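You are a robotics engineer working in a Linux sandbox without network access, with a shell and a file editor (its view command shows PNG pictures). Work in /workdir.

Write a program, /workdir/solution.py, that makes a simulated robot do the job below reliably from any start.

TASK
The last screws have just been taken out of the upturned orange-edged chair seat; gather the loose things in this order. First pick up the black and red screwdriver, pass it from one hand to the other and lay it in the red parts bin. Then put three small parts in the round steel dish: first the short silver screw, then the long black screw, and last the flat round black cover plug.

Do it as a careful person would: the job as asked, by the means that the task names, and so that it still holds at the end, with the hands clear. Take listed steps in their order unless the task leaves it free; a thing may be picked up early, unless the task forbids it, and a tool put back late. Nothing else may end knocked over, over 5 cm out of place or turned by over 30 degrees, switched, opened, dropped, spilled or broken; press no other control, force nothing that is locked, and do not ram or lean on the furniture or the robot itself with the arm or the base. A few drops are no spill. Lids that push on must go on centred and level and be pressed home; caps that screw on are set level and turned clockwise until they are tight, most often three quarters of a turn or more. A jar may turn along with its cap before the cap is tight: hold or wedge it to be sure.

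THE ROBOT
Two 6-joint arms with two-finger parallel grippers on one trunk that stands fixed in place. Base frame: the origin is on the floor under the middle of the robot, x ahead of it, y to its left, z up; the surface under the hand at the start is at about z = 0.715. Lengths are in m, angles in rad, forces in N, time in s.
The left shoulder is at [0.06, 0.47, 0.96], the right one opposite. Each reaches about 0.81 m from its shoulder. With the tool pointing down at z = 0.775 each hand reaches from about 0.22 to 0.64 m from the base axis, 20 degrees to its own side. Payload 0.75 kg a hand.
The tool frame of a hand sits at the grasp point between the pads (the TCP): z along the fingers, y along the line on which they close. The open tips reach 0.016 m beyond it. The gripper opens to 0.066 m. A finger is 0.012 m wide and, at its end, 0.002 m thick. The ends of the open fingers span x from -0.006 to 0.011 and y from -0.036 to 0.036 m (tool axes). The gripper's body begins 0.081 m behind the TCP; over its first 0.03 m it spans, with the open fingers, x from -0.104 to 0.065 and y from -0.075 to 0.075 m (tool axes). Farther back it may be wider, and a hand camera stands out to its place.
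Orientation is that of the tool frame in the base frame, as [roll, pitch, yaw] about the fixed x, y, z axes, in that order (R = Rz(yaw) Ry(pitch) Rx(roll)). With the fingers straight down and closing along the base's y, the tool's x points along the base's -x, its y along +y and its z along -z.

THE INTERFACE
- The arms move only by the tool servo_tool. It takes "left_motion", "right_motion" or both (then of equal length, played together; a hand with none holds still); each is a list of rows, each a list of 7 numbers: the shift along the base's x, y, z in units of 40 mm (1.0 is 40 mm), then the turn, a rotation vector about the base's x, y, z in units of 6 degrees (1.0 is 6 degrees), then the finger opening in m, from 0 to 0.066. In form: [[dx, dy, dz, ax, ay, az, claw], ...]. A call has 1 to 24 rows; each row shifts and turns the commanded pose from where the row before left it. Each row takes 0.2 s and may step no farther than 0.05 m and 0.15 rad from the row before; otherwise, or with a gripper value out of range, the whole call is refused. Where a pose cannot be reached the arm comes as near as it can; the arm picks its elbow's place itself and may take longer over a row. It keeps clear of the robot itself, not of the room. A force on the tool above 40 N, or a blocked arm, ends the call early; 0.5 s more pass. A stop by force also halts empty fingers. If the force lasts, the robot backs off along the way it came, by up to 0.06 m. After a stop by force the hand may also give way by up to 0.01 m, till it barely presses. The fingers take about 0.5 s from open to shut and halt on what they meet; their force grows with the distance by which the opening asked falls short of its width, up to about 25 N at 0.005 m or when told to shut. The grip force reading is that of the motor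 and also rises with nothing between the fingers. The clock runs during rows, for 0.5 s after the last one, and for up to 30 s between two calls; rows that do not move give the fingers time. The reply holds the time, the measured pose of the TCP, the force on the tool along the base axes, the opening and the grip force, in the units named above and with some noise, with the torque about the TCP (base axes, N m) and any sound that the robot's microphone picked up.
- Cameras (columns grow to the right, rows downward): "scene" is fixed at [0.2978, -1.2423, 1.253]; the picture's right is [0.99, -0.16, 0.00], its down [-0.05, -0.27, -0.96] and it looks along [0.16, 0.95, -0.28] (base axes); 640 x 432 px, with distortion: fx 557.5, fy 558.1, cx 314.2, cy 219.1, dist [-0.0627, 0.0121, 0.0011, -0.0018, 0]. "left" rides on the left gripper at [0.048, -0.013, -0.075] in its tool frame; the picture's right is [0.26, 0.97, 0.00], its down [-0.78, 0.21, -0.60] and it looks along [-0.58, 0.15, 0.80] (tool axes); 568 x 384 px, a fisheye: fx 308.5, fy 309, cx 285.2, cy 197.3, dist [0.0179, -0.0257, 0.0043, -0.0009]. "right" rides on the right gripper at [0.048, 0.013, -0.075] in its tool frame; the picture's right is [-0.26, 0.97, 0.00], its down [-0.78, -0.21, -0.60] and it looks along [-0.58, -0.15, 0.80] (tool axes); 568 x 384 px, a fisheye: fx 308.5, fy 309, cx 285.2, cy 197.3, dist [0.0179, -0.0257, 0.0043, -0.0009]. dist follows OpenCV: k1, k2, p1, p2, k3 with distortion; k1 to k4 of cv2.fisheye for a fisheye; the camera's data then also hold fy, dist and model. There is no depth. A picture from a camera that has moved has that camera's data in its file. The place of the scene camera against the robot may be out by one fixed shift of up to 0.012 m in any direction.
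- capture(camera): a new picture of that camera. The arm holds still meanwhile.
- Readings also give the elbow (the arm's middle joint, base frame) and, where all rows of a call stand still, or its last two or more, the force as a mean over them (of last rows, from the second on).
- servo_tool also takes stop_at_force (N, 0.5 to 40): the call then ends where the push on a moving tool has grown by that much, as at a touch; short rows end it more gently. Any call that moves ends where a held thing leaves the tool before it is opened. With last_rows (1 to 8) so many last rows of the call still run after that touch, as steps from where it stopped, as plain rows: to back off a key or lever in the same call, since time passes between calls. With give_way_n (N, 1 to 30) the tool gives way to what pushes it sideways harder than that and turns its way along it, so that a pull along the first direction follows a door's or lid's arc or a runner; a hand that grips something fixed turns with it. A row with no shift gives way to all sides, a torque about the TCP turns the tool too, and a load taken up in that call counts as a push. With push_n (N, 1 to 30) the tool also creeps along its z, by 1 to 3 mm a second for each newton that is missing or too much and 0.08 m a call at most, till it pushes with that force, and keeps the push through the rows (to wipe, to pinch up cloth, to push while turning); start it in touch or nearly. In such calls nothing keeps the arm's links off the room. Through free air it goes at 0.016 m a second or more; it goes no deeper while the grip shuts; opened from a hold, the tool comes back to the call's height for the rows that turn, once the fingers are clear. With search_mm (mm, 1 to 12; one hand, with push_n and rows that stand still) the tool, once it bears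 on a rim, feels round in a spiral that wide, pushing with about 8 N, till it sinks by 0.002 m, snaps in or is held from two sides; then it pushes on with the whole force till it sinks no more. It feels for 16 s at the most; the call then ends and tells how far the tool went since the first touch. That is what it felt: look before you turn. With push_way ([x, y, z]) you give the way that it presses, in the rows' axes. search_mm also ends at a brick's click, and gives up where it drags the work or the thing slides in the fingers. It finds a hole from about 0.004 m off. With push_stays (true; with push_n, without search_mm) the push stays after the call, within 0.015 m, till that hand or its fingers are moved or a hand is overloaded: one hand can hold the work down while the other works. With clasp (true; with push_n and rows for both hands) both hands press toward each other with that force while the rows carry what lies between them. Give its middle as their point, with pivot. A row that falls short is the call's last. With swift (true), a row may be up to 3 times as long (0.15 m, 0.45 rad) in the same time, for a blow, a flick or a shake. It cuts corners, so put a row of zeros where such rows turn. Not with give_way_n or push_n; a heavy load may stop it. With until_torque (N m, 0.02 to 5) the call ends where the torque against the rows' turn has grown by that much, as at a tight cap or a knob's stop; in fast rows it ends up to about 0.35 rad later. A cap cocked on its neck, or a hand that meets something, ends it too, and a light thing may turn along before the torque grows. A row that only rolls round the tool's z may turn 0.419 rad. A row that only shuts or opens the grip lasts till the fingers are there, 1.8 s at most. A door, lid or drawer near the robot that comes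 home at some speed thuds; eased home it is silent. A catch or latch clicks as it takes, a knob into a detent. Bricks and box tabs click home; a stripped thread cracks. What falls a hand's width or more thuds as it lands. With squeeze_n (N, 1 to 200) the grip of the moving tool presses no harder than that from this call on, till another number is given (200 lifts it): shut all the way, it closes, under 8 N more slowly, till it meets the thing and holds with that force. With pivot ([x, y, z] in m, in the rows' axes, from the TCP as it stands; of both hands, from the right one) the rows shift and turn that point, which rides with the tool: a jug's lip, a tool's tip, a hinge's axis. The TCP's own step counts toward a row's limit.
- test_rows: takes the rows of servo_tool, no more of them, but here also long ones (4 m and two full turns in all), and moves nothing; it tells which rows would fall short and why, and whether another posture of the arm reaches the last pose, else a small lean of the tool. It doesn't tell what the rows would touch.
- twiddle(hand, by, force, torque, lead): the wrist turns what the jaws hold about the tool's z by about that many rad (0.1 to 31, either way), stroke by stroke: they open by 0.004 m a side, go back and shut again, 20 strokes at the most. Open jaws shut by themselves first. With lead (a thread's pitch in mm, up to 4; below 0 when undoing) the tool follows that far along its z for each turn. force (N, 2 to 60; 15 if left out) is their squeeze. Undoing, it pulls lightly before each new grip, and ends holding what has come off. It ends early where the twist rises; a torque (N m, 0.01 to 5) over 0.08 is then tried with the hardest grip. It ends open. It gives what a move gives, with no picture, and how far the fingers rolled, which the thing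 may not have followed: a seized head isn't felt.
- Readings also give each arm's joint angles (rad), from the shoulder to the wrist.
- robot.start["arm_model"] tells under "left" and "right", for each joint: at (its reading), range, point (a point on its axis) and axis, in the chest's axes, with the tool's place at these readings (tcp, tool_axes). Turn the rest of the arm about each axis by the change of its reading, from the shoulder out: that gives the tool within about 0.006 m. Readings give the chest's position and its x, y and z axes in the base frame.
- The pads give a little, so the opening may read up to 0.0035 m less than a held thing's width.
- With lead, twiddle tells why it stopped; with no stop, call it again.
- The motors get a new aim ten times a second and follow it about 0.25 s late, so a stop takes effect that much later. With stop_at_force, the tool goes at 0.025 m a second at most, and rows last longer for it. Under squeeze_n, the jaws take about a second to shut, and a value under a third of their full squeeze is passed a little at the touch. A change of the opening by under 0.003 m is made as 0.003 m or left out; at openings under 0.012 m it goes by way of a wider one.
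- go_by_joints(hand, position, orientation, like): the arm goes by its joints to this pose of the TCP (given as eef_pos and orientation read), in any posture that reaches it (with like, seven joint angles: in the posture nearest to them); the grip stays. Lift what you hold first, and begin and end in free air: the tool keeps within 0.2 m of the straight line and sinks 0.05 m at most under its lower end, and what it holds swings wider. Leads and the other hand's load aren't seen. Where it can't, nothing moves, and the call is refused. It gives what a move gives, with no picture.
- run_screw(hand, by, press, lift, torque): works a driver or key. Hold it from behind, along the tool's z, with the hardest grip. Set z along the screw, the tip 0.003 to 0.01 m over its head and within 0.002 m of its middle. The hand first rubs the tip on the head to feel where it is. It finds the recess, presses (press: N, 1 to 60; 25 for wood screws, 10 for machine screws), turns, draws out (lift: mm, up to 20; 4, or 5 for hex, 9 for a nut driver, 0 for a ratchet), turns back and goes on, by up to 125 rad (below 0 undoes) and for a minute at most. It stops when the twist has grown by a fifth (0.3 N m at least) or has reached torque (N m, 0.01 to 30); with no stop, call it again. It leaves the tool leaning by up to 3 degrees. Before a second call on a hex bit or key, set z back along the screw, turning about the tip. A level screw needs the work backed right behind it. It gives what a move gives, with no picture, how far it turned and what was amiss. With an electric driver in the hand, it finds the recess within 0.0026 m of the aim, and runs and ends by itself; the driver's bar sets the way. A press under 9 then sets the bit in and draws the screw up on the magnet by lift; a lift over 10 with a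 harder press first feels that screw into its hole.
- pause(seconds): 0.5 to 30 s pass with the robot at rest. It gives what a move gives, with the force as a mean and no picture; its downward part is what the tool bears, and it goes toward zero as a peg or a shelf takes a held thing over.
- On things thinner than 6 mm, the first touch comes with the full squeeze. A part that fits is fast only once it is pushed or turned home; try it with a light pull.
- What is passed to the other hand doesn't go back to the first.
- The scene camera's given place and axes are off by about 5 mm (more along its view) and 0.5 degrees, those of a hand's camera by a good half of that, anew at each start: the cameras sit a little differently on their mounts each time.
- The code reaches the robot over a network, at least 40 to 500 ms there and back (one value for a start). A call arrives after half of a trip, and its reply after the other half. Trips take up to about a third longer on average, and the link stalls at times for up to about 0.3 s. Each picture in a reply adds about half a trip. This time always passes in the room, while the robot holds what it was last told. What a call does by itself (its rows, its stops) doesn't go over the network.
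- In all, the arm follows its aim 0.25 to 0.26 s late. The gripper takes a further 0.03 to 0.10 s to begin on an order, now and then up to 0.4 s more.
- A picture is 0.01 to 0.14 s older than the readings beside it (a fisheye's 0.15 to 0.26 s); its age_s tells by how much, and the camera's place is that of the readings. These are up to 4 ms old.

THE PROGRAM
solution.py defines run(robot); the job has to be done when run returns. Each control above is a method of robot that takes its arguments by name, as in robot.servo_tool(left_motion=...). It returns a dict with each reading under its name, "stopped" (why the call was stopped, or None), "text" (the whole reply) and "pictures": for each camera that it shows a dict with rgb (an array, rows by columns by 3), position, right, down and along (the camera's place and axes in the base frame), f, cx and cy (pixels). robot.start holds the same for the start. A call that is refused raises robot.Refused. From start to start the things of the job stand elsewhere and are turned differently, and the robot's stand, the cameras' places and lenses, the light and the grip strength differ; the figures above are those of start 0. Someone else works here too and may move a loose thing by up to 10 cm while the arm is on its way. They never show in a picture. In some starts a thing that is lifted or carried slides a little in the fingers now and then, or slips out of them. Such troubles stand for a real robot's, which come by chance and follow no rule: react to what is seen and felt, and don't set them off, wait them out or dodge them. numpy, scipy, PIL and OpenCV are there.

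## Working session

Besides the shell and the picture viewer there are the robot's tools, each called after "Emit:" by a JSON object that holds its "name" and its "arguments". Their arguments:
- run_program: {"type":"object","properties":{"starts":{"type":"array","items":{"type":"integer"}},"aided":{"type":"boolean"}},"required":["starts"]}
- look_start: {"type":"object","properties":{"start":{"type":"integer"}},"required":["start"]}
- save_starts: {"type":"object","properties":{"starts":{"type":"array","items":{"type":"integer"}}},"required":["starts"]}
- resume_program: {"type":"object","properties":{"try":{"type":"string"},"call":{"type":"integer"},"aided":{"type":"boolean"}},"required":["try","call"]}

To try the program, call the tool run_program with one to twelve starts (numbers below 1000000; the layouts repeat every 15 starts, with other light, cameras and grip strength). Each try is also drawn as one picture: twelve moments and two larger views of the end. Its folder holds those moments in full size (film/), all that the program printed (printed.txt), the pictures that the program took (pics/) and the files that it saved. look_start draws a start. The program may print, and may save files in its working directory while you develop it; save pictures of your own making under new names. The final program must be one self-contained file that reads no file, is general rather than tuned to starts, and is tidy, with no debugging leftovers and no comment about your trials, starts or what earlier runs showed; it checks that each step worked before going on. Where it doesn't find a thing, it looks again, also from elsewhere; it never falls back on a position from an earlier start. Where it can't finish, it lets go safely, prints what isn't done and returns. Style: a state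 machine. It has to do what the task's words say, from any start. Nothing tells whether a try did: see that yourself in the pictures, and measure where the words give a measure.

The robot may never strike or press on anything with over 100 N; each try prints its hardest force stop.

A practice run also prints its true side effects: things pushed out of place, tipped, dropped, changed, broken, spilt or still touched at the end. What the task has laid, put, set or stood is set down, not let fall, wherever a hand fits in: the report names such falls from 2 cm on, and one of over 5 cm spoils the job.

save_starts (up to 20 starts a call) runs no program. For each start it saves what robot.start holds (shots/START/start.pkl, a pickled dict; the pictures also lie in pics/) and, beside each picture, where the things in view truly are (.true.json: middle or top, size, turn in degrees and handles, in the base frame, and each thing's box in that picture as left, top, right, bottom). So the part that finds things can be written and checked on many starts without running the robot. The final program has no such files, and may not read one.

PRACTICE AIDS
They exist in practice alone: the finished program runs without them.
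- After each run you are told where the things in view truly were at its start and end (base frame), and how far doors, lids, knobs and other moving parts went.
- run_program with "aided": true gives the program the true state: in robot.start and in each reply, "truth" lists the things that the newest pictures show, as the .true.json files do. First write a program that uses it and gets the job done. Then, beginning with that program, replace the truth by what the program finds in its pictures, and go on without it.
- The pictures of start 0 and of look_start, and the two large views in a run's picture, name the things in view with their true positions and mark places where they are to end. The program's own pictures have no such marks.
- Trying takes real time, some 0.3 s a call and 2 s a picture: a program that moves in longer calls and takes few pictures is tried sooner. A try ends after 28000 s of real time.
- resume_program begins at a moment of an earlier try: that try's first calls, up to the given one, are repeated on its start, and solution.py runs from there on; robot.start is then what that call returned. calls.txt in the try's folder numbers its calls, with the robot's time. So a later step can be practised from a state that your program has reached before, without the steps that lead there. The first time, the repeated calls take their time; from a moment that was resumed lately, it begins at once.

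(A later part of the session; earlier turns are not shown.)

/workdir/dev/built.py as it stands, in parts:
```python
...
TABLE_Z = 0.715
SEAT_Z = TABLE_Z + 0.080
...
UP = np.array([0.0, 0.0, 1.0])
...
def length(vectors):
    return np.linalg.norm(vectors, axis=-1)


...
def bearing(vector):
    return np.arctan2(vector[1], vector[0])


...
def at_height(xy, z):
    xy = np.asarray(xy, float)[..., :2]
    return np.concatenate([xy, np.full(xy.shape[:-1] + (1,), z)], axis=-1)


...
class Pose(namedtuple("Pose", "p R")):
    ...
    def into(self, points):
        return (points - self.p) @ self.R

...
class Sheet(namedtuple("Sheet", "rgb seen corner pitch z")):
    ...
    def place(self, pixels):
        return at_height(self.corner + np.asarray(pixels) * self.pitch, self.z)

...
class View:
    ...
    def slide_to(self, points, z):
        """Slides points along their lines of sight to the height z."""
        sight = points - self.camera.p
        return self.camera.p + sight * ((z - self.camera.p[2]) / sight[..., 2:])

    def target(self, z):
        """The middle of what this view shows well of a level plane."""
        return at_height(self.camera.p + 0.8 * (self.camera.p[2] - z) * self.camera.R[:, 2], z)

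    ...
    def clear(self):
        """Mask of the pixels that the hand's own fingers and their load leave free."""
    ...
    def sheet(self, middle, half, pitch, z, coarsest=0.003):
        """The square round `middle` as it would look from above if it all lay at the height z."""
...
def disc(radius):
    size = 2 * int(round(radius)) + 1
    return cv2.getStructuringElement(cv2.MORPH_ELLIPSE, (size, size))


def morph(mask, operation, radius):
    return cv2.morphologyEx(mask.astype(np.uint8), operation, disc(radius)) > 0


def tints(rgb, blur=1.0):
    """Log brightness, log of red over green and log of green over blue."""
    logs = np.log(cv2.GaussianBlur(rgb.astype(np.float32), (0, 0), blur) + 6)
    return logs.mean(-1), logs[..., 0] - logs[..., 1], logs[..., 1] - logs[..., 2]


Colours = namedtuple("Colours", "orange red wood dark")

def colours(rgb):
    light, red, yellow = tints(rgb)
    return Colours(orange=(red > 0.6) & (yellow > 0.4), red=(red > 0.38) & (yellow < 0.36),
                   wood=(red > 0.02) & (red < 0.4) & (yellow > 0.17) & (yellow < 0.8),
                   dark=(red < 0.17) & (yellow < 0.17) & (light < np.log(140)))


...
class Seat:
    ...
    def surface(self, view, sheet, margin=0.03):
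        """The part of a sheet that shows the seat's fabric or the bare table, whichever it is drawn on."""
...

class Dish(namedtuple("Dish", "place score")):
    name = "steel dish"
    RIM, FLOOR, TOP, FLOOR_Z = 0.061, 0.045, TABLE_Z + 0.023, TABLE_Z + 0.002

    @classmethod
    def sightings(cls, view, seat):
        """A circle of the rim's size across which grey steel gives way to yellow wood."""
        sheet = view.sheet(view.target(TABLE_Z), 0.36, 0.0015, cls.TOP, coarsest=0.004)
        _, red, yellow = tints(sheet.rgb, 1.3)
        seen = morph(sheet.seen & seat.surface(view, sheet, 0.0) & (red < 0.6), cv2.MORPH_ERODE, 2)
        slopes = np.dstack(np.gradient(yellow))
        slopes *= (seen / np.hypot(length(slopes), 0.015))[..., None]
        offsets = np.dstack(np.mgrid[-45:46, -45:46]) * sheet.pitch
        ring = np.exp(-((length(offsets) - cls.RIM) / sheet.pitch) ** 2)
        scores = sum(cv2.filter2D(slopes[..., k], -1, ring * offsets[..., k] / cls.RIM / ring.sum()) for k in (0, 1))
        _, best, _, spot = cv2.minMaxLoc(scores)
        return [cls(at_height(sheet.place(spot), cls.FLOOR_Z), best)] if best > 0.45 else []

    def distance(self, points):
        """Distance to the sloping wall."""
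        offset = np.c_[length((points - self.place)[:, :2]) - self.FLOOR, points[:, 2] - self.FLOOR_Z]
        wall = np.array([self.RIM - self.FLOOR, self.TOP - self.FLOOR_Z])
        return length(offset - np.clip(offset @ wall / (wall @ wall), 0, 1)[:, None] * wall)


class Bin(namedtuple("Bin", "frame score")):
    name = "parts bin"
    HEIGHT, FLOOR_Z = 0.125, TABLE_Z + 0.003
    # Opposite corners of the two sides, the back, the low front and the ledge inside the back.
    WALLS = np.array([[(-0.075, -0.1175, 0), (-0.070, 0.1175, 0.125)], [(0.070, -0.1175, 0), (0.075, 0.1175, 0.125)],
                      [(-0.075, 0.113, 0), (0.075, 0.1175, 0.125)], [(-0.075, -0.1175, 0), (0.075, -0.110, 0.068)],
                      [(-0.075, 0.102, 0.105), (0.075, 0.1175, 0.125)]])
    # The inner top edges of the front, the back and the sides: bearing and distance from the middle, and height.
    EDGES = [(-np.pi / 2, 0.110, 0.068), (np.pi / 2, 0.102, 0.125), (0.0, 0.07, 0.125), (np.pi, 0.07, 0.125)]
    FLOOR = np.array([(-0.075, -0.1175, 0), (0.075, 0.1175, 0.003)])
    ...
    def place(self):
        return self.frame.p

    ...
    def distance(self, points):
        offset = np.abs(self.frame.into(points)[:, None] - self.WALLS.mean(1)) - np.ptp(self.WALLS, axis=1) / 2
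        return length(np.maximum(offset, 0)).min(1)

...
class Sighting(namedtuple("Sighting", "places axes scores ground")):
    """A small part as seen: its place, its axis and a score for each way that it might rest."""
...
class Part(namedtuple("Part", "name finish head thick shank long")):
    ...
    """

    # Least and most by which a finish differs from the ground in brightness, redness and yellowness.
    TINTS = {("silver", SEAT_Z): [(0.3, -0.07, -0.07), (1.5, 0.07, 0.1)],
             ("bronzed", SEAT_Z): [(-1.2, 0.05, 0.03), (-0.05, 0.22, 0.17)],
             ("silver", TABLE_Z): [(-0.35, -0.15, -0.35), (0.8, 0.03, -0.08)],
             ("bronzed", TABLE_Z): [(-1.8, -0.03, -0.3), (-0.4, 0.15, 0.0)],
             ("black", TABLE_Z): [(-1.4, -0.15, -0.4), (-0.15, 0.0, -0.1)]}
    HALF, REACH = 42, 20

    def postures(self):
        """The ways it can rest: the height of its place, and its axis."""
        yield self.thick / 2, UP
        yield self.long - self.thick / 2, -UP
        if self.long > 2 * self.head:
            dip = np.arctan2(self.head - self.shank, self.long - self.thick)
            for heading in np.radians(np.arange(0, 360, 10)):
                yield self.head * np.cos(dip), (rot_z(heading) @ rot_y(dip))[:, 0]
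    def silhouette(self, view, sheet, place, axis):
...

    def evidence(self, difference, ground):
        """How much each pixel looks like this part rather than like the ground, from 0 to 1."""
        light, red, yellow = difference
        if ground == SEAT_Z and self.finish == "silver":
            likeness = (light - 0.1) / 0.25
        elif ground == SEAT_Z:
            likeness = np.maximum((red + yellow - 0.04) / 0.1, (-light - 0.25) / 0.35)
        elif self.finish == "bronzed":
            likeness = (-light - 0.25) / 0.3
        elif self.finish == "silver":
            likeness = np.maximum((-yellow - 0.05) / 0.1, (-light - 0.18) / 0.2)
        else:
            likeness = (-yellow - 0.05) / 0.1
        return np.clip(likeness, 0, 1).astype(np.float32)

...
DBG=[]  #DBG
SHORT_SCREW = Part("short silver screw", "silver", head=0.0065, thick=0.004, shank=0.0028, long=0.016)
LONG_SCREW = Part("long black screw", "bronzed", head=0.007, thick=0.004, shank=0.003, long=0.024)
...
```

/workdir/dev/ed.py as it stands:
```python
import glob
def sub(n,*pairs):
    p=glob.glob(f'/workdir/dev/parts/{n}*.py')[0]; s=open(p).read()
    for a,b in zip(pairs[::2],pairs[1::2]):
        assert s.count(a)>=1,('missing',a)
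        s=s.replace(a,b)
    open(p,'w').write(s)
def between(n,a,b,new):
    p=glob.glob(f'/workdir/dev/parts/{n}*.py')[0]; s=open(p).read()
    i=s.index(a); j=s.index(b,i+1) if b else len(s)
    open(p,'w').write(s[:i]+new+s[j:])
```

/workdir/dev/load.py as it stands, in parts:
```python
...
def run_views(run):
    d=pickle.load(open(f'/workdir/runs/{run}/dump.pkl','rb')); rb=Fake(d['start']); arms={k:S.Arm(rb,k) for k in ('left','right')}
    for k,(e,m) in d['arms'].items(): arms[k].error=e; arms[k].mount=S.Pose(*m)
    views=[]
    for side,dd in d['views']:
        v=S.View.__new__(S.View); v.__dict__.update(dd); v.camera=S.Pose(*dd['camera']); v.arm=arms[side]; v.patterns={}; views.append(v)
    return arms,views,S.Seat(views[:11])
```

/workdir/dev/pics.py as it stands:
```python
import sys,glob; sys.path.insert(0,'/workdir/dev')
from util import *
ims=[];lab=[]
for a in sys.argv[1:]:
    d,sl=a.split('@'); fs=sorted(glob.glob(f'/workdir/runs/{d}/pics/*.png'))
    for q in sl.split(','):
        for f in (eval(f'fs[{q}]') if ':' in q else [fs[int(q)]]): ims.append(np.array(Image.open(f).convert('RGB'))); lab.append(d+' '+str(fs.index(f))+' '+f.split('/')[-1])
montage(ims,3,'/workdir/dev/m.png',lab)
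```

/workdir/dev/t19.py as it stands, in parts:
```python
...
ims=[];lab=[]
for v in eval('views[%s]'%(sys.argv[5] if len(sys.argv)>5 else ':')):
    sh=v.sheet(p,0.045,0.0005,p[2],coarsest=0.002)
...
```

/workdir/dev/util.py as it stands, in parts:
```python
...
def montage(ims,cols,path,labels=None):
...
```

View /workdir/dev/m.png

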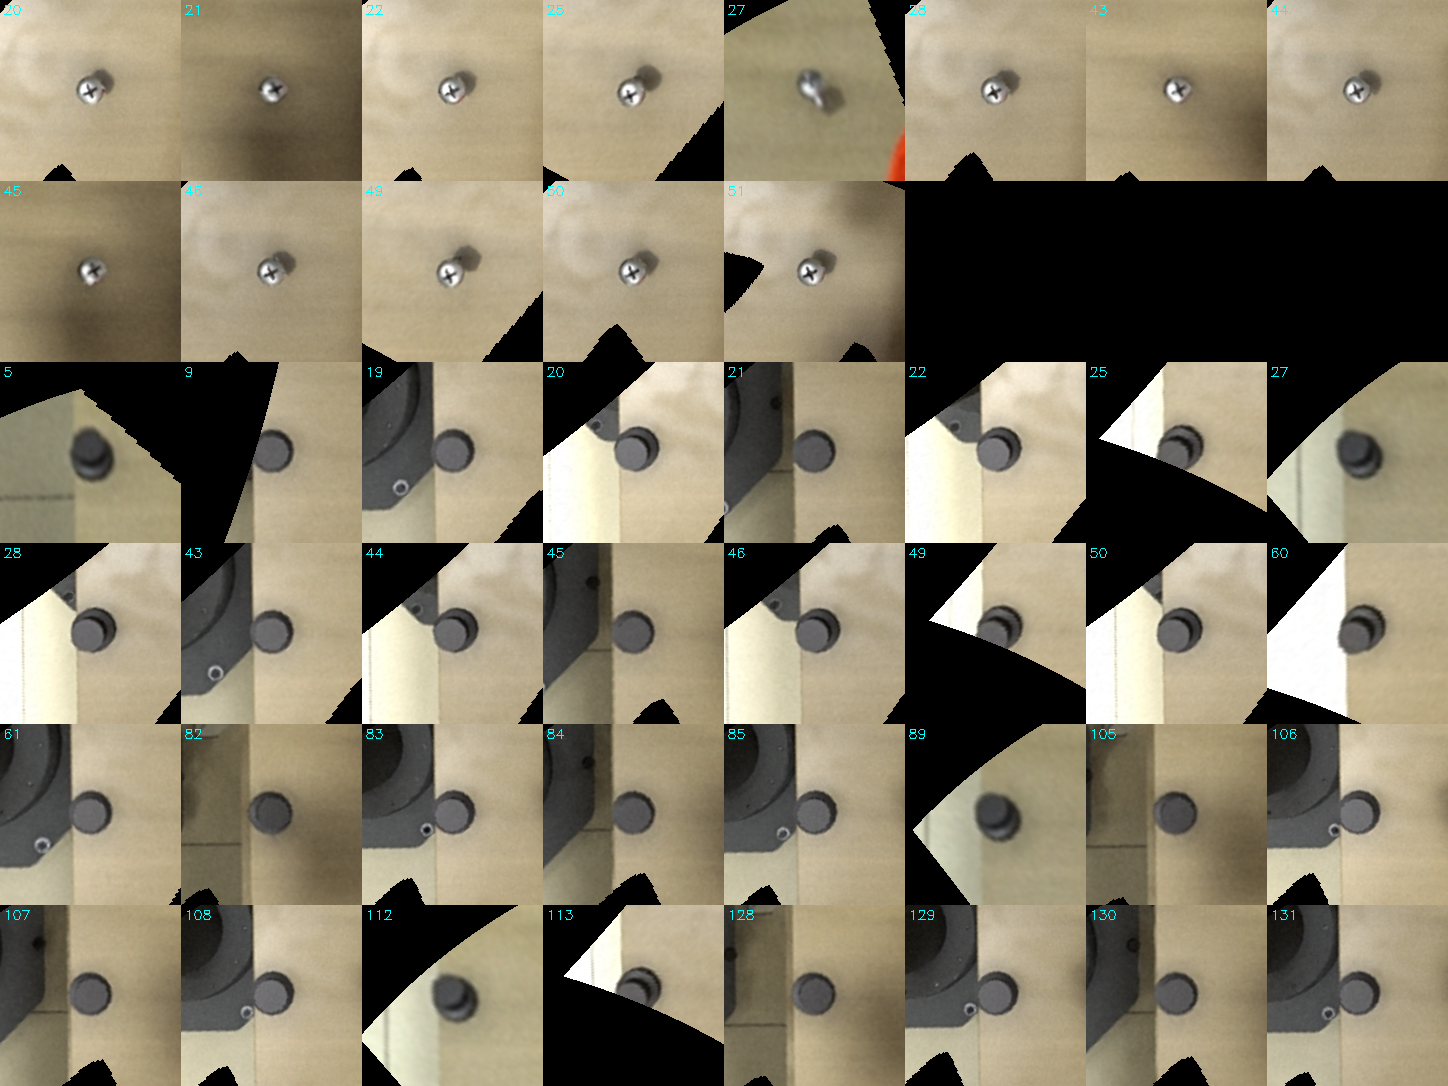

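```bash
cd /workdir/dev && export OMP_NUM_THREADS=1 && python pics.py 015_start1@5,6,10,11,12,13 014_start1@34:37; grep -n "true\|sight \[(" ../runs/014_start1/log.txt | tail -8 | cut -c1-200
```

```text
35:[66 205] SNAP laid tcp [ 0.6661 -0.3005  0.9512] gap 0.066 true [([0.807, -0.189, 0.825], 26.0, 106, [0.713, 0.937])] believed (array([ 0.6703, -0.2994,  0.9482]), -176, -11)
38:[69 215] sight [(array([0.446 , 0.1868, 0.797 ]), array([0., 0., 1.]), np.float32(0.95))]
40:[71 218] sight [(array([0.4463, 0.1889, 0.809 ]), array([-0., -0., -1.]), np.float64(0.94))]
48:[77 229] SNAP pre-pinch tcp [0.4482 0.186  0.8162] gap 0.0381 true [([0.45, 0.191, 0.802], -90.0, 0, [0.795, 0.81])] believed (array([0.4505, 0.1842, 0.8119]), 143, 9)
50:[80 234] SNAP lifted tcp [0.4477 0.1873 0.8636] gap 0.0124 true [([0.449, 0.192, 0.851], -89.0, 4, [0.843, 0.859])] believed 
54:[85 244] SNAP pre-release tcp [ 0.3167 -0.0153  0.7384] gap 0.0124 true [([0.322, -0.011, 0.725], -121.0, 6, [0.716, 0.733])] believed 
57:[92 262] sight [(array([ 0.3183, -0.0655,  0.717 ]), array([0., 0., 1.]), np.float32(0.75))]
59:[94 264] sight [(array([ 0.3199, -0.071 ,  0.7212]), array([-0.17,  0.94, -0.29]), np.float32(0.79))]
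```

View /workdir/dev/m.png

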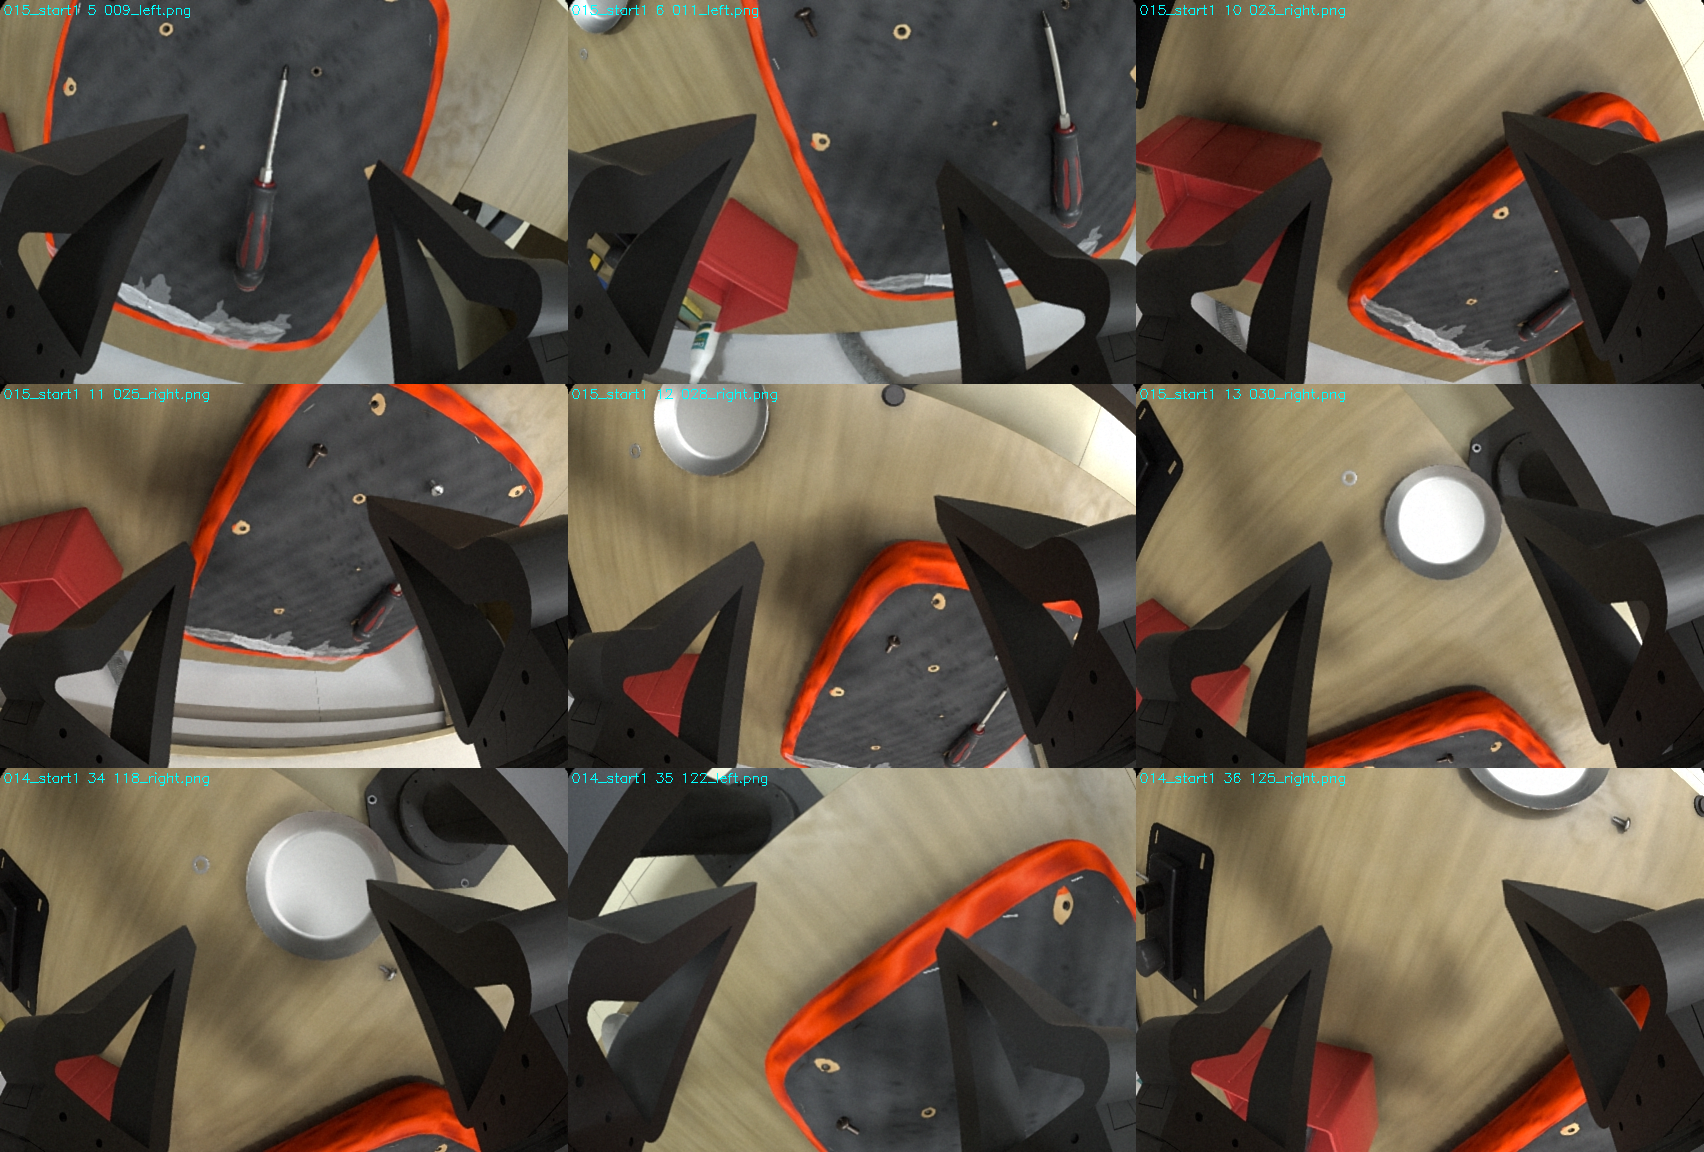

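```bash
cd /workdir/dev && export OMP_NUM_THREADS=1 && cat > t20.py <<'E'
from load import *
from built import *
ims=[];lab=[]
for run,p,sl in (('014_start1',(0.32,-0.068,0.722),slice(18,None)),('015_start1',(0.3177,-0.015,0.725),slice(20,46))):
  arms,views,seat=run_views(run); p=np.array(p)
  for v in views[sl]:
    sh=v.sheet(p,0.028,0.0007,p[2],coarsest=0.002)
    if sh.seen[20:60,20:60].mean()<0.95: continue
    t=np.array(tints(sh.rgb,0.7)); m=np.median(t,axis=(1,2)); d=t-m[:,None,None]
    g=lambda a:np.dstack([np.clip(a,0,1)*255]*3).astype(np.uint8)
    ims.append(cv2.resize(np.hstack([sh.rgb,g(0.5+d[0]/2),g(-d[2]/0.3),g(-(d[1]+d[2])/0.4)]),None,fx=1.5,fy=1.5)); lab.append('%d %s'%(views.index(v),m[1:].round(2)))
montage(ims,3,'m.png',lab)
E
python t20.py
```

```text
(no output)
```

View /workdir/dev/m.png

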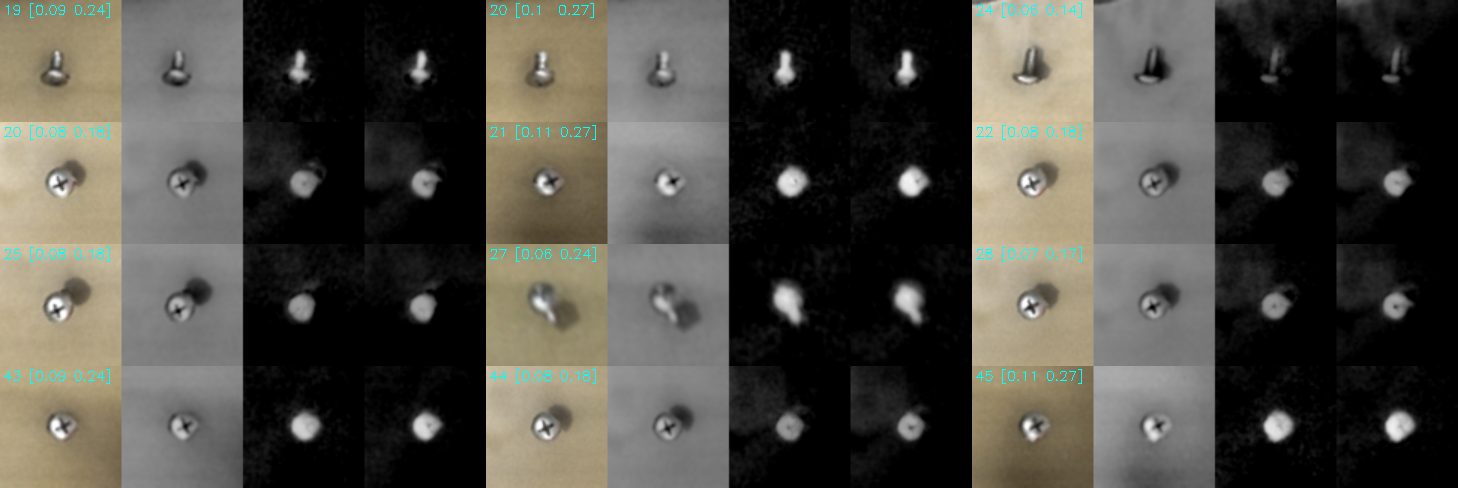

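```bash
cd /workdir/dev && export OMP_NUM_THREADS=1 && cp -r parts parts_bak15 && cat > e5.py <<'E'
from ed import *
between('40','class Dish(','    def distance(self, points):\n        """Distance to the sloping','''class Dish(namedtuple("Dish", "place score")):
    name = "steel dish"
    RIM, FLOOR, TOP, FLOOR_Z = 0.061, 0.045, TABLE_Z + 0.023, TABLE_Z + 0.002
    PITCH = 0.001

    @classmethod
    def sightings(cls, view, seat):
        """A circle of the rim's size across which grey steel gives way to yellow wood."""
        sheet = view.sheet(view.target(TABLE_Z), 0.36, 0.0015, cls.TOP, coarsest=0.004)
        _, red, yellow = tints(sheet.rgb, 1.3)
        seen = morph(sheet.seen & seat.surface(view, sheet, 0.0) & (red < 0.6), cv2.MORPH_ERODE, 2)
        slopes = np.dstack(np.gradient(yellow))
        slopes *= (seen / np.hypot(length(slopes), 0.012))[..., None]
        offsets = np.dstack(np.mgrid[-45:46, -45:46]) * sheet.pitch
        ring = np.exp(-((length(offsets) - cls.RIM) / sheet.pitch) ** 2)

        def round_rim(image, weights):
            return cv2.filter2D(image, -1, ring * weights / ring.sum(), borderType=cv2.BORDER_CONSTANT)

        outward = sum(round_rim(slopes[..., k], offsets[..., k] / cls.RIM) for k in (0, 1))
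        _, best, _, spot = cv2.minMaxLoc(outward / (round_rim(1.0 * seen, 0.8) + 0.2))
        return [cls(at_height(sheet.place(spot), cls.FLOOR_Z), best)] if best > 0.6 else []

    def contents(self, view):
        """The spots of the floor that something covers, one for each square of PITCH, from the dish's middle."""
        sheet = view.sheet(self.place, self.RIM, self.PITCH, self.FLOOR_Z)
        offsets = sheet.place(np.dstack(np.indices(sheet.seen.shape)[::-1])) - self.place
        floor = sheet.seen & (length(offsets) < self.FLOOR - 0.003)
        rgb = np.where(floor[..., None], sheet.rgb, np.median(sheet.rgb[floor], axis=0)).astype(np.uint8)
        marks = np.abs(tints(rgb, 0.7)[0] - tints(cv2.medianBlur(rgb, 45))[0]) > 0.25
        DBG.append((sheet.rgb,morph(morph(marks, cv2.MORPH_CLOSE, 3), cv2.MORPH_OPEN, 2)))  #DBG
        return offsets[morph(morph(marks, cv2.MORPH_CLOSE, 3), cv2.MORPH_OPEN, 2)]

''')
between('40','    def evidence(self, difference, ground):','DBG=[]','''    def evidence(self, difference, kinds, ground):
        """How much each pixel looks like this part rather than like the ground, from 0 to 1."""
        light, red, yellow = difference
        grey = (-yellow - 0.05) / 0.08
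        if ground == SEAT_Z and self.finish == "silver":
            likeness = (light - 0.1) / 0.25
        elif ground == SEAT_Z:
            likeness = np.maximum((red + yellow - 0.04) / 0.1, (-light - 0.25) / 0.35)
        elif self.finish == "bronzed":
            likeness = (-light - 0.35) / 0.3
        elif self.finish == "silver":
            likeness = np.maximum(grey, np.minimum(cv2.dilate(grey, disc(2)), (-light - 0.18) / 0.2))
        else:
            likeness = np.minimum(grey, (-light - 0.05) / 0.15)
        if ground == TABLE_Z:
            likeness[bulk(kinds.dark, 0.016 / self.PITCH)] = 0
        return np.clip(likeness, 0, 1).astype(np.float32)

    def sightings(self, view, seat):
        found = []
        for ground in (z for z in (SEAT_Z, TABLE_Z) if (self.finish, z) in self.TINTS):
            sheet = view.sheet(view.target(ground), 0.26, self.PITCH, ground + 0.006, coarsest=0.002)
            small = cv2.medianBlur(cv2.resize(sheet.rgb, None, fx=0.25, fy=0.25, interpolation=cv2.INTER_AREA), 21)
            difference = np.subtract(tints(sheet.rgb, 0.7), tints(cv2.resize(small, sheet.seen.shape)))
            blobs = morph(self.evidence(difference, colours(sheet.rgb), ground) > 0.5, cv2.MORPH_CLOSE, 2)
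            blobs = morph(blobs, cv2.MORPH_OPEN, 0.6 * self.shank / sheet.pitch)
            usable = morph(sheet.seen, cv2.MORPH_ERODE, 14) & seat.surface(view, sheet, 0.004)
            _, _, stats, middles = cv2.connectedComponentsWithStats(blobs.astype(np.uint8))
            sizes = stats[:, cv2.CC_STAT_AREA] * sheet.pitch ** 2 / self.area
            found += [self.examine(view, sheet, middle, ground) for middle in middles[(sizes > 0.3) & (sizes < 4)]
                      if usable[int(middle[1]), int(middle[0])]]
        return [sighting for sighting in found if sighting and sighting.score > 0.66]

    def examine(self, view, sheet, middle, ground):
        """Tests one blob for the right surroundings, tint and shape."""
        half = self.HALF + self.REACH
        window = cv2.getRectSubPix(sheet.rgb, (2 * half + 1,) * 2, tuple(middle))
        radius = length(np.dstack(np.mgrid[-half:half + 1, -half:half + 1])) * sheet.pitch
        around, kinds = np.abs(radius - 0.022) < 0.005, colours(window)
        bare = around & (kinds.dark if ground == SEAT_Z else kinds.wood | kinds.glare)
        if bare.sum() < 0.45 * around.sum():
            return None
        tint = np.array(tints(window, 0.7))
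        difference = tint - np.median(tint[:, bare], axis=1)[:, None, None]
        evidence = self.evidence(difference, kinds, ground) * ((radius < 0.024) & (tint[1] < 0.4))
        mean = (difference * evidence).sum((1, 2)) / (evidence.sum() + 1)
        least, most = self.TINTS[self.finish, ground]
        is_ring = evidence[radius < 0.003].mean() < evidence[np.abs(radius - 0.0068) < 0.001].mean() - 0.3
        if is_ring or (mean < least).any() or (mean > most).any():
            DBG.append((Sighting(np.array([sheet.place(middle)]),np.array([UP]),np.array([-1.0-is_ring]),ground), window[20:-20,20:-20], evidence[20:-20,20:-20], mean))  #DBG
            return None
        evidence, fits = cv2.morphologyEx(evidence, cv2.MORPH_CLOSE, disc(3)), []
        for height, axis in self.postures():
            mask = self.silhouette(view, sheet, view.slide_to(sheet.place(middle), ground + height), axis)
            _, shared, _, spot = cv2.minMaxLoc(cv2.matchTemplate(evidence, mask, cv2.TM_CCORR))
            fits.append((view.slide_to(sheet.place(middle + spot - self.REACH), ground + height), axis,
                         2 * shared / ((mask ** 2).sum() + (evidence ** 2).sum())))
        DBG.append((Sighting(*map(np.array, zip(*fits)), ground), window[20:-20,20:-20], evidence[20:-20,20:-20], mean))  #DBG
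        return Sighting(*map(np.array, zip(*fits)), ground)


''')
sub('40','    HALF, REACH = 42, 20\n','''    PITCH, HALF, REACH = 0.0007, 42, 20

    @property
    def area(self):
        return np.pi * self.head ** 2

    def spheres(self, place, axis):
        """Balls (x, y, z, radius) that cover it, with a little to spare."""
        stations = [0.0, max(self.long - self.thick / 2 - self.shank, 0.0)]
        return np.c_[place + np.outer(stations, axis), [self.head + 0.003, self.shank + 0.003]]

    def tip_height(self, height, axis):
        """How far over the ground the fingertips close; a head that lies flat on it is too low for a hold."""
        return self.thick + 0.0022 if axis[2] > 0.9 else max(height - 0.009, 0.0015)
''','head=0.0065, thick=0.004, shank=0.0028','head=0.0068, thick=0.004, shank=0.0028')
sub('20','"orange red wood dark"','"orange red wood glare dark"','                   dark=(red','                   glare=(red < 0.4) & (yellow > 0.06) & (light > np.log(165)),\n                   dark=(red',
'def tints(','''def bulk(mask, radius):
    """The part of a mask that discs of this radius fit into."""
    core = cv2.distanceTransform(mask.astype(np.uint8), cv2.DIST_L2, 5) > radius
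    return cv2.distanceTransform((~core).astype(np.uint8), cv2.DIST_L2, 5) <= radius + 1


def tints(''')
E
python e5.py && cat > t21.py <<'E'
from load import *
from built import *
# t21.py PART run x y [slice]
ims=[];lab=[]
for a in sys.argv[1:]:
  nm,run,x,y,sl=a.split(','); part=getattr(S,nm); arms,views,seat=run_views(run); p=np.array([float(x),float(y),0.722]); row=[]
  for v in eval('views[%s]'%sl):
    sh=v.sheet(p,0.028,0.0007,seat.ground(p)+0.006,coarsest=0.002)
    if sh.seen[15:65,15:65].mean()<0.95: continue
    S.DBG.clear(); part.sightings(v,seat); near=[d for d in S.DBG if length((d[0].place-p)[:2])<0.02]
    if not near: row.append(f'{views.index(v)}:none'); ims.append(sh.rgb); lab.append(str(views.index(v)))
    for s,w,e,mean in near:
        row.append(f"{views.index(v)}:{s.score:.2f}{'UD'[int(s.axis[2]<0)] if abs(s.axis[2])>.9 else '@%d'%np.degrees(bearing(s.axis))}"+(str(mean.round(2)) if s.score<0 else str(((s.place-p)[:2]*1000).round())))
        ims.append(np.hstack([w,np.dstack([e*255]*3).astype(np.uint8)])); lab.append('%d %.2f'%(views.index(v),s.score))
  print(nm,run,' '.join(row))
montage(ims,8,'m.png',lab)
E
python t21.py SHORT_SCREW,014_start1,0.32,-0.068,18: SHORT_SCREW,015_start1,0.3177,-0.015,19:52 PLUG,015_start1,0.2446,0.007,:112
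```

```text
SHORT_SCREW 014_start1 19:0.89@-80[-3.  7.] 20:0.90@-80[-3.  8.] 24:-1.00U[-0.45 -0.03 -0.07]
SHORT_SCREW 015_start1 19:0.98D[ 1. -1.] 20:0.97U[-0.  2.] 21:0.98U[ 3. -0.] 22:0.99U[-0.  1.] 25:0.92D[ 0. -1.] 27:0.98D[1. 0.] 28:0.97U[-1.  2.] 43:0.98D[-0. -1.] 44:0.98U[-0.  1.] 45:0.98U[ 4. -0.] 46:0.96U[0. 1.] 49:0.94D[ 1. -2.] 50:0.97U[-1.  2.] 51:0.95U[-3.  2.]
PLUG 015_start1 5:0.94U[-1. -1.] 19:0.88U[-0.  0.] 20:0.81U[-1. -1.] 21:0.96U[-1.  0.] 22:0.79U[-1. -1.] 27:none 28:0.88U[-0. -0.] 43:0.89U[-0. -0.] 44:0.80U[-1. -1.] 45:0.97U[-0. -0.] 46:0.80U[-1. -1.] 50:0.90U[-0. -0.] 60:0.92U[-0.  0.] 61:0.89U[-1. -0.] 82:0.98U[ 0. -0.] 83:0.89U[-0. -0.] 84:0.97U[0. 0.] 85:0.89U[-0. -0.] 89:none 105:0.98U[ 0. -0.] 106:0.89U[ 0. -1.] 107:0.98U[-1.  0.] 108:0.88U[-1.  0.]
```

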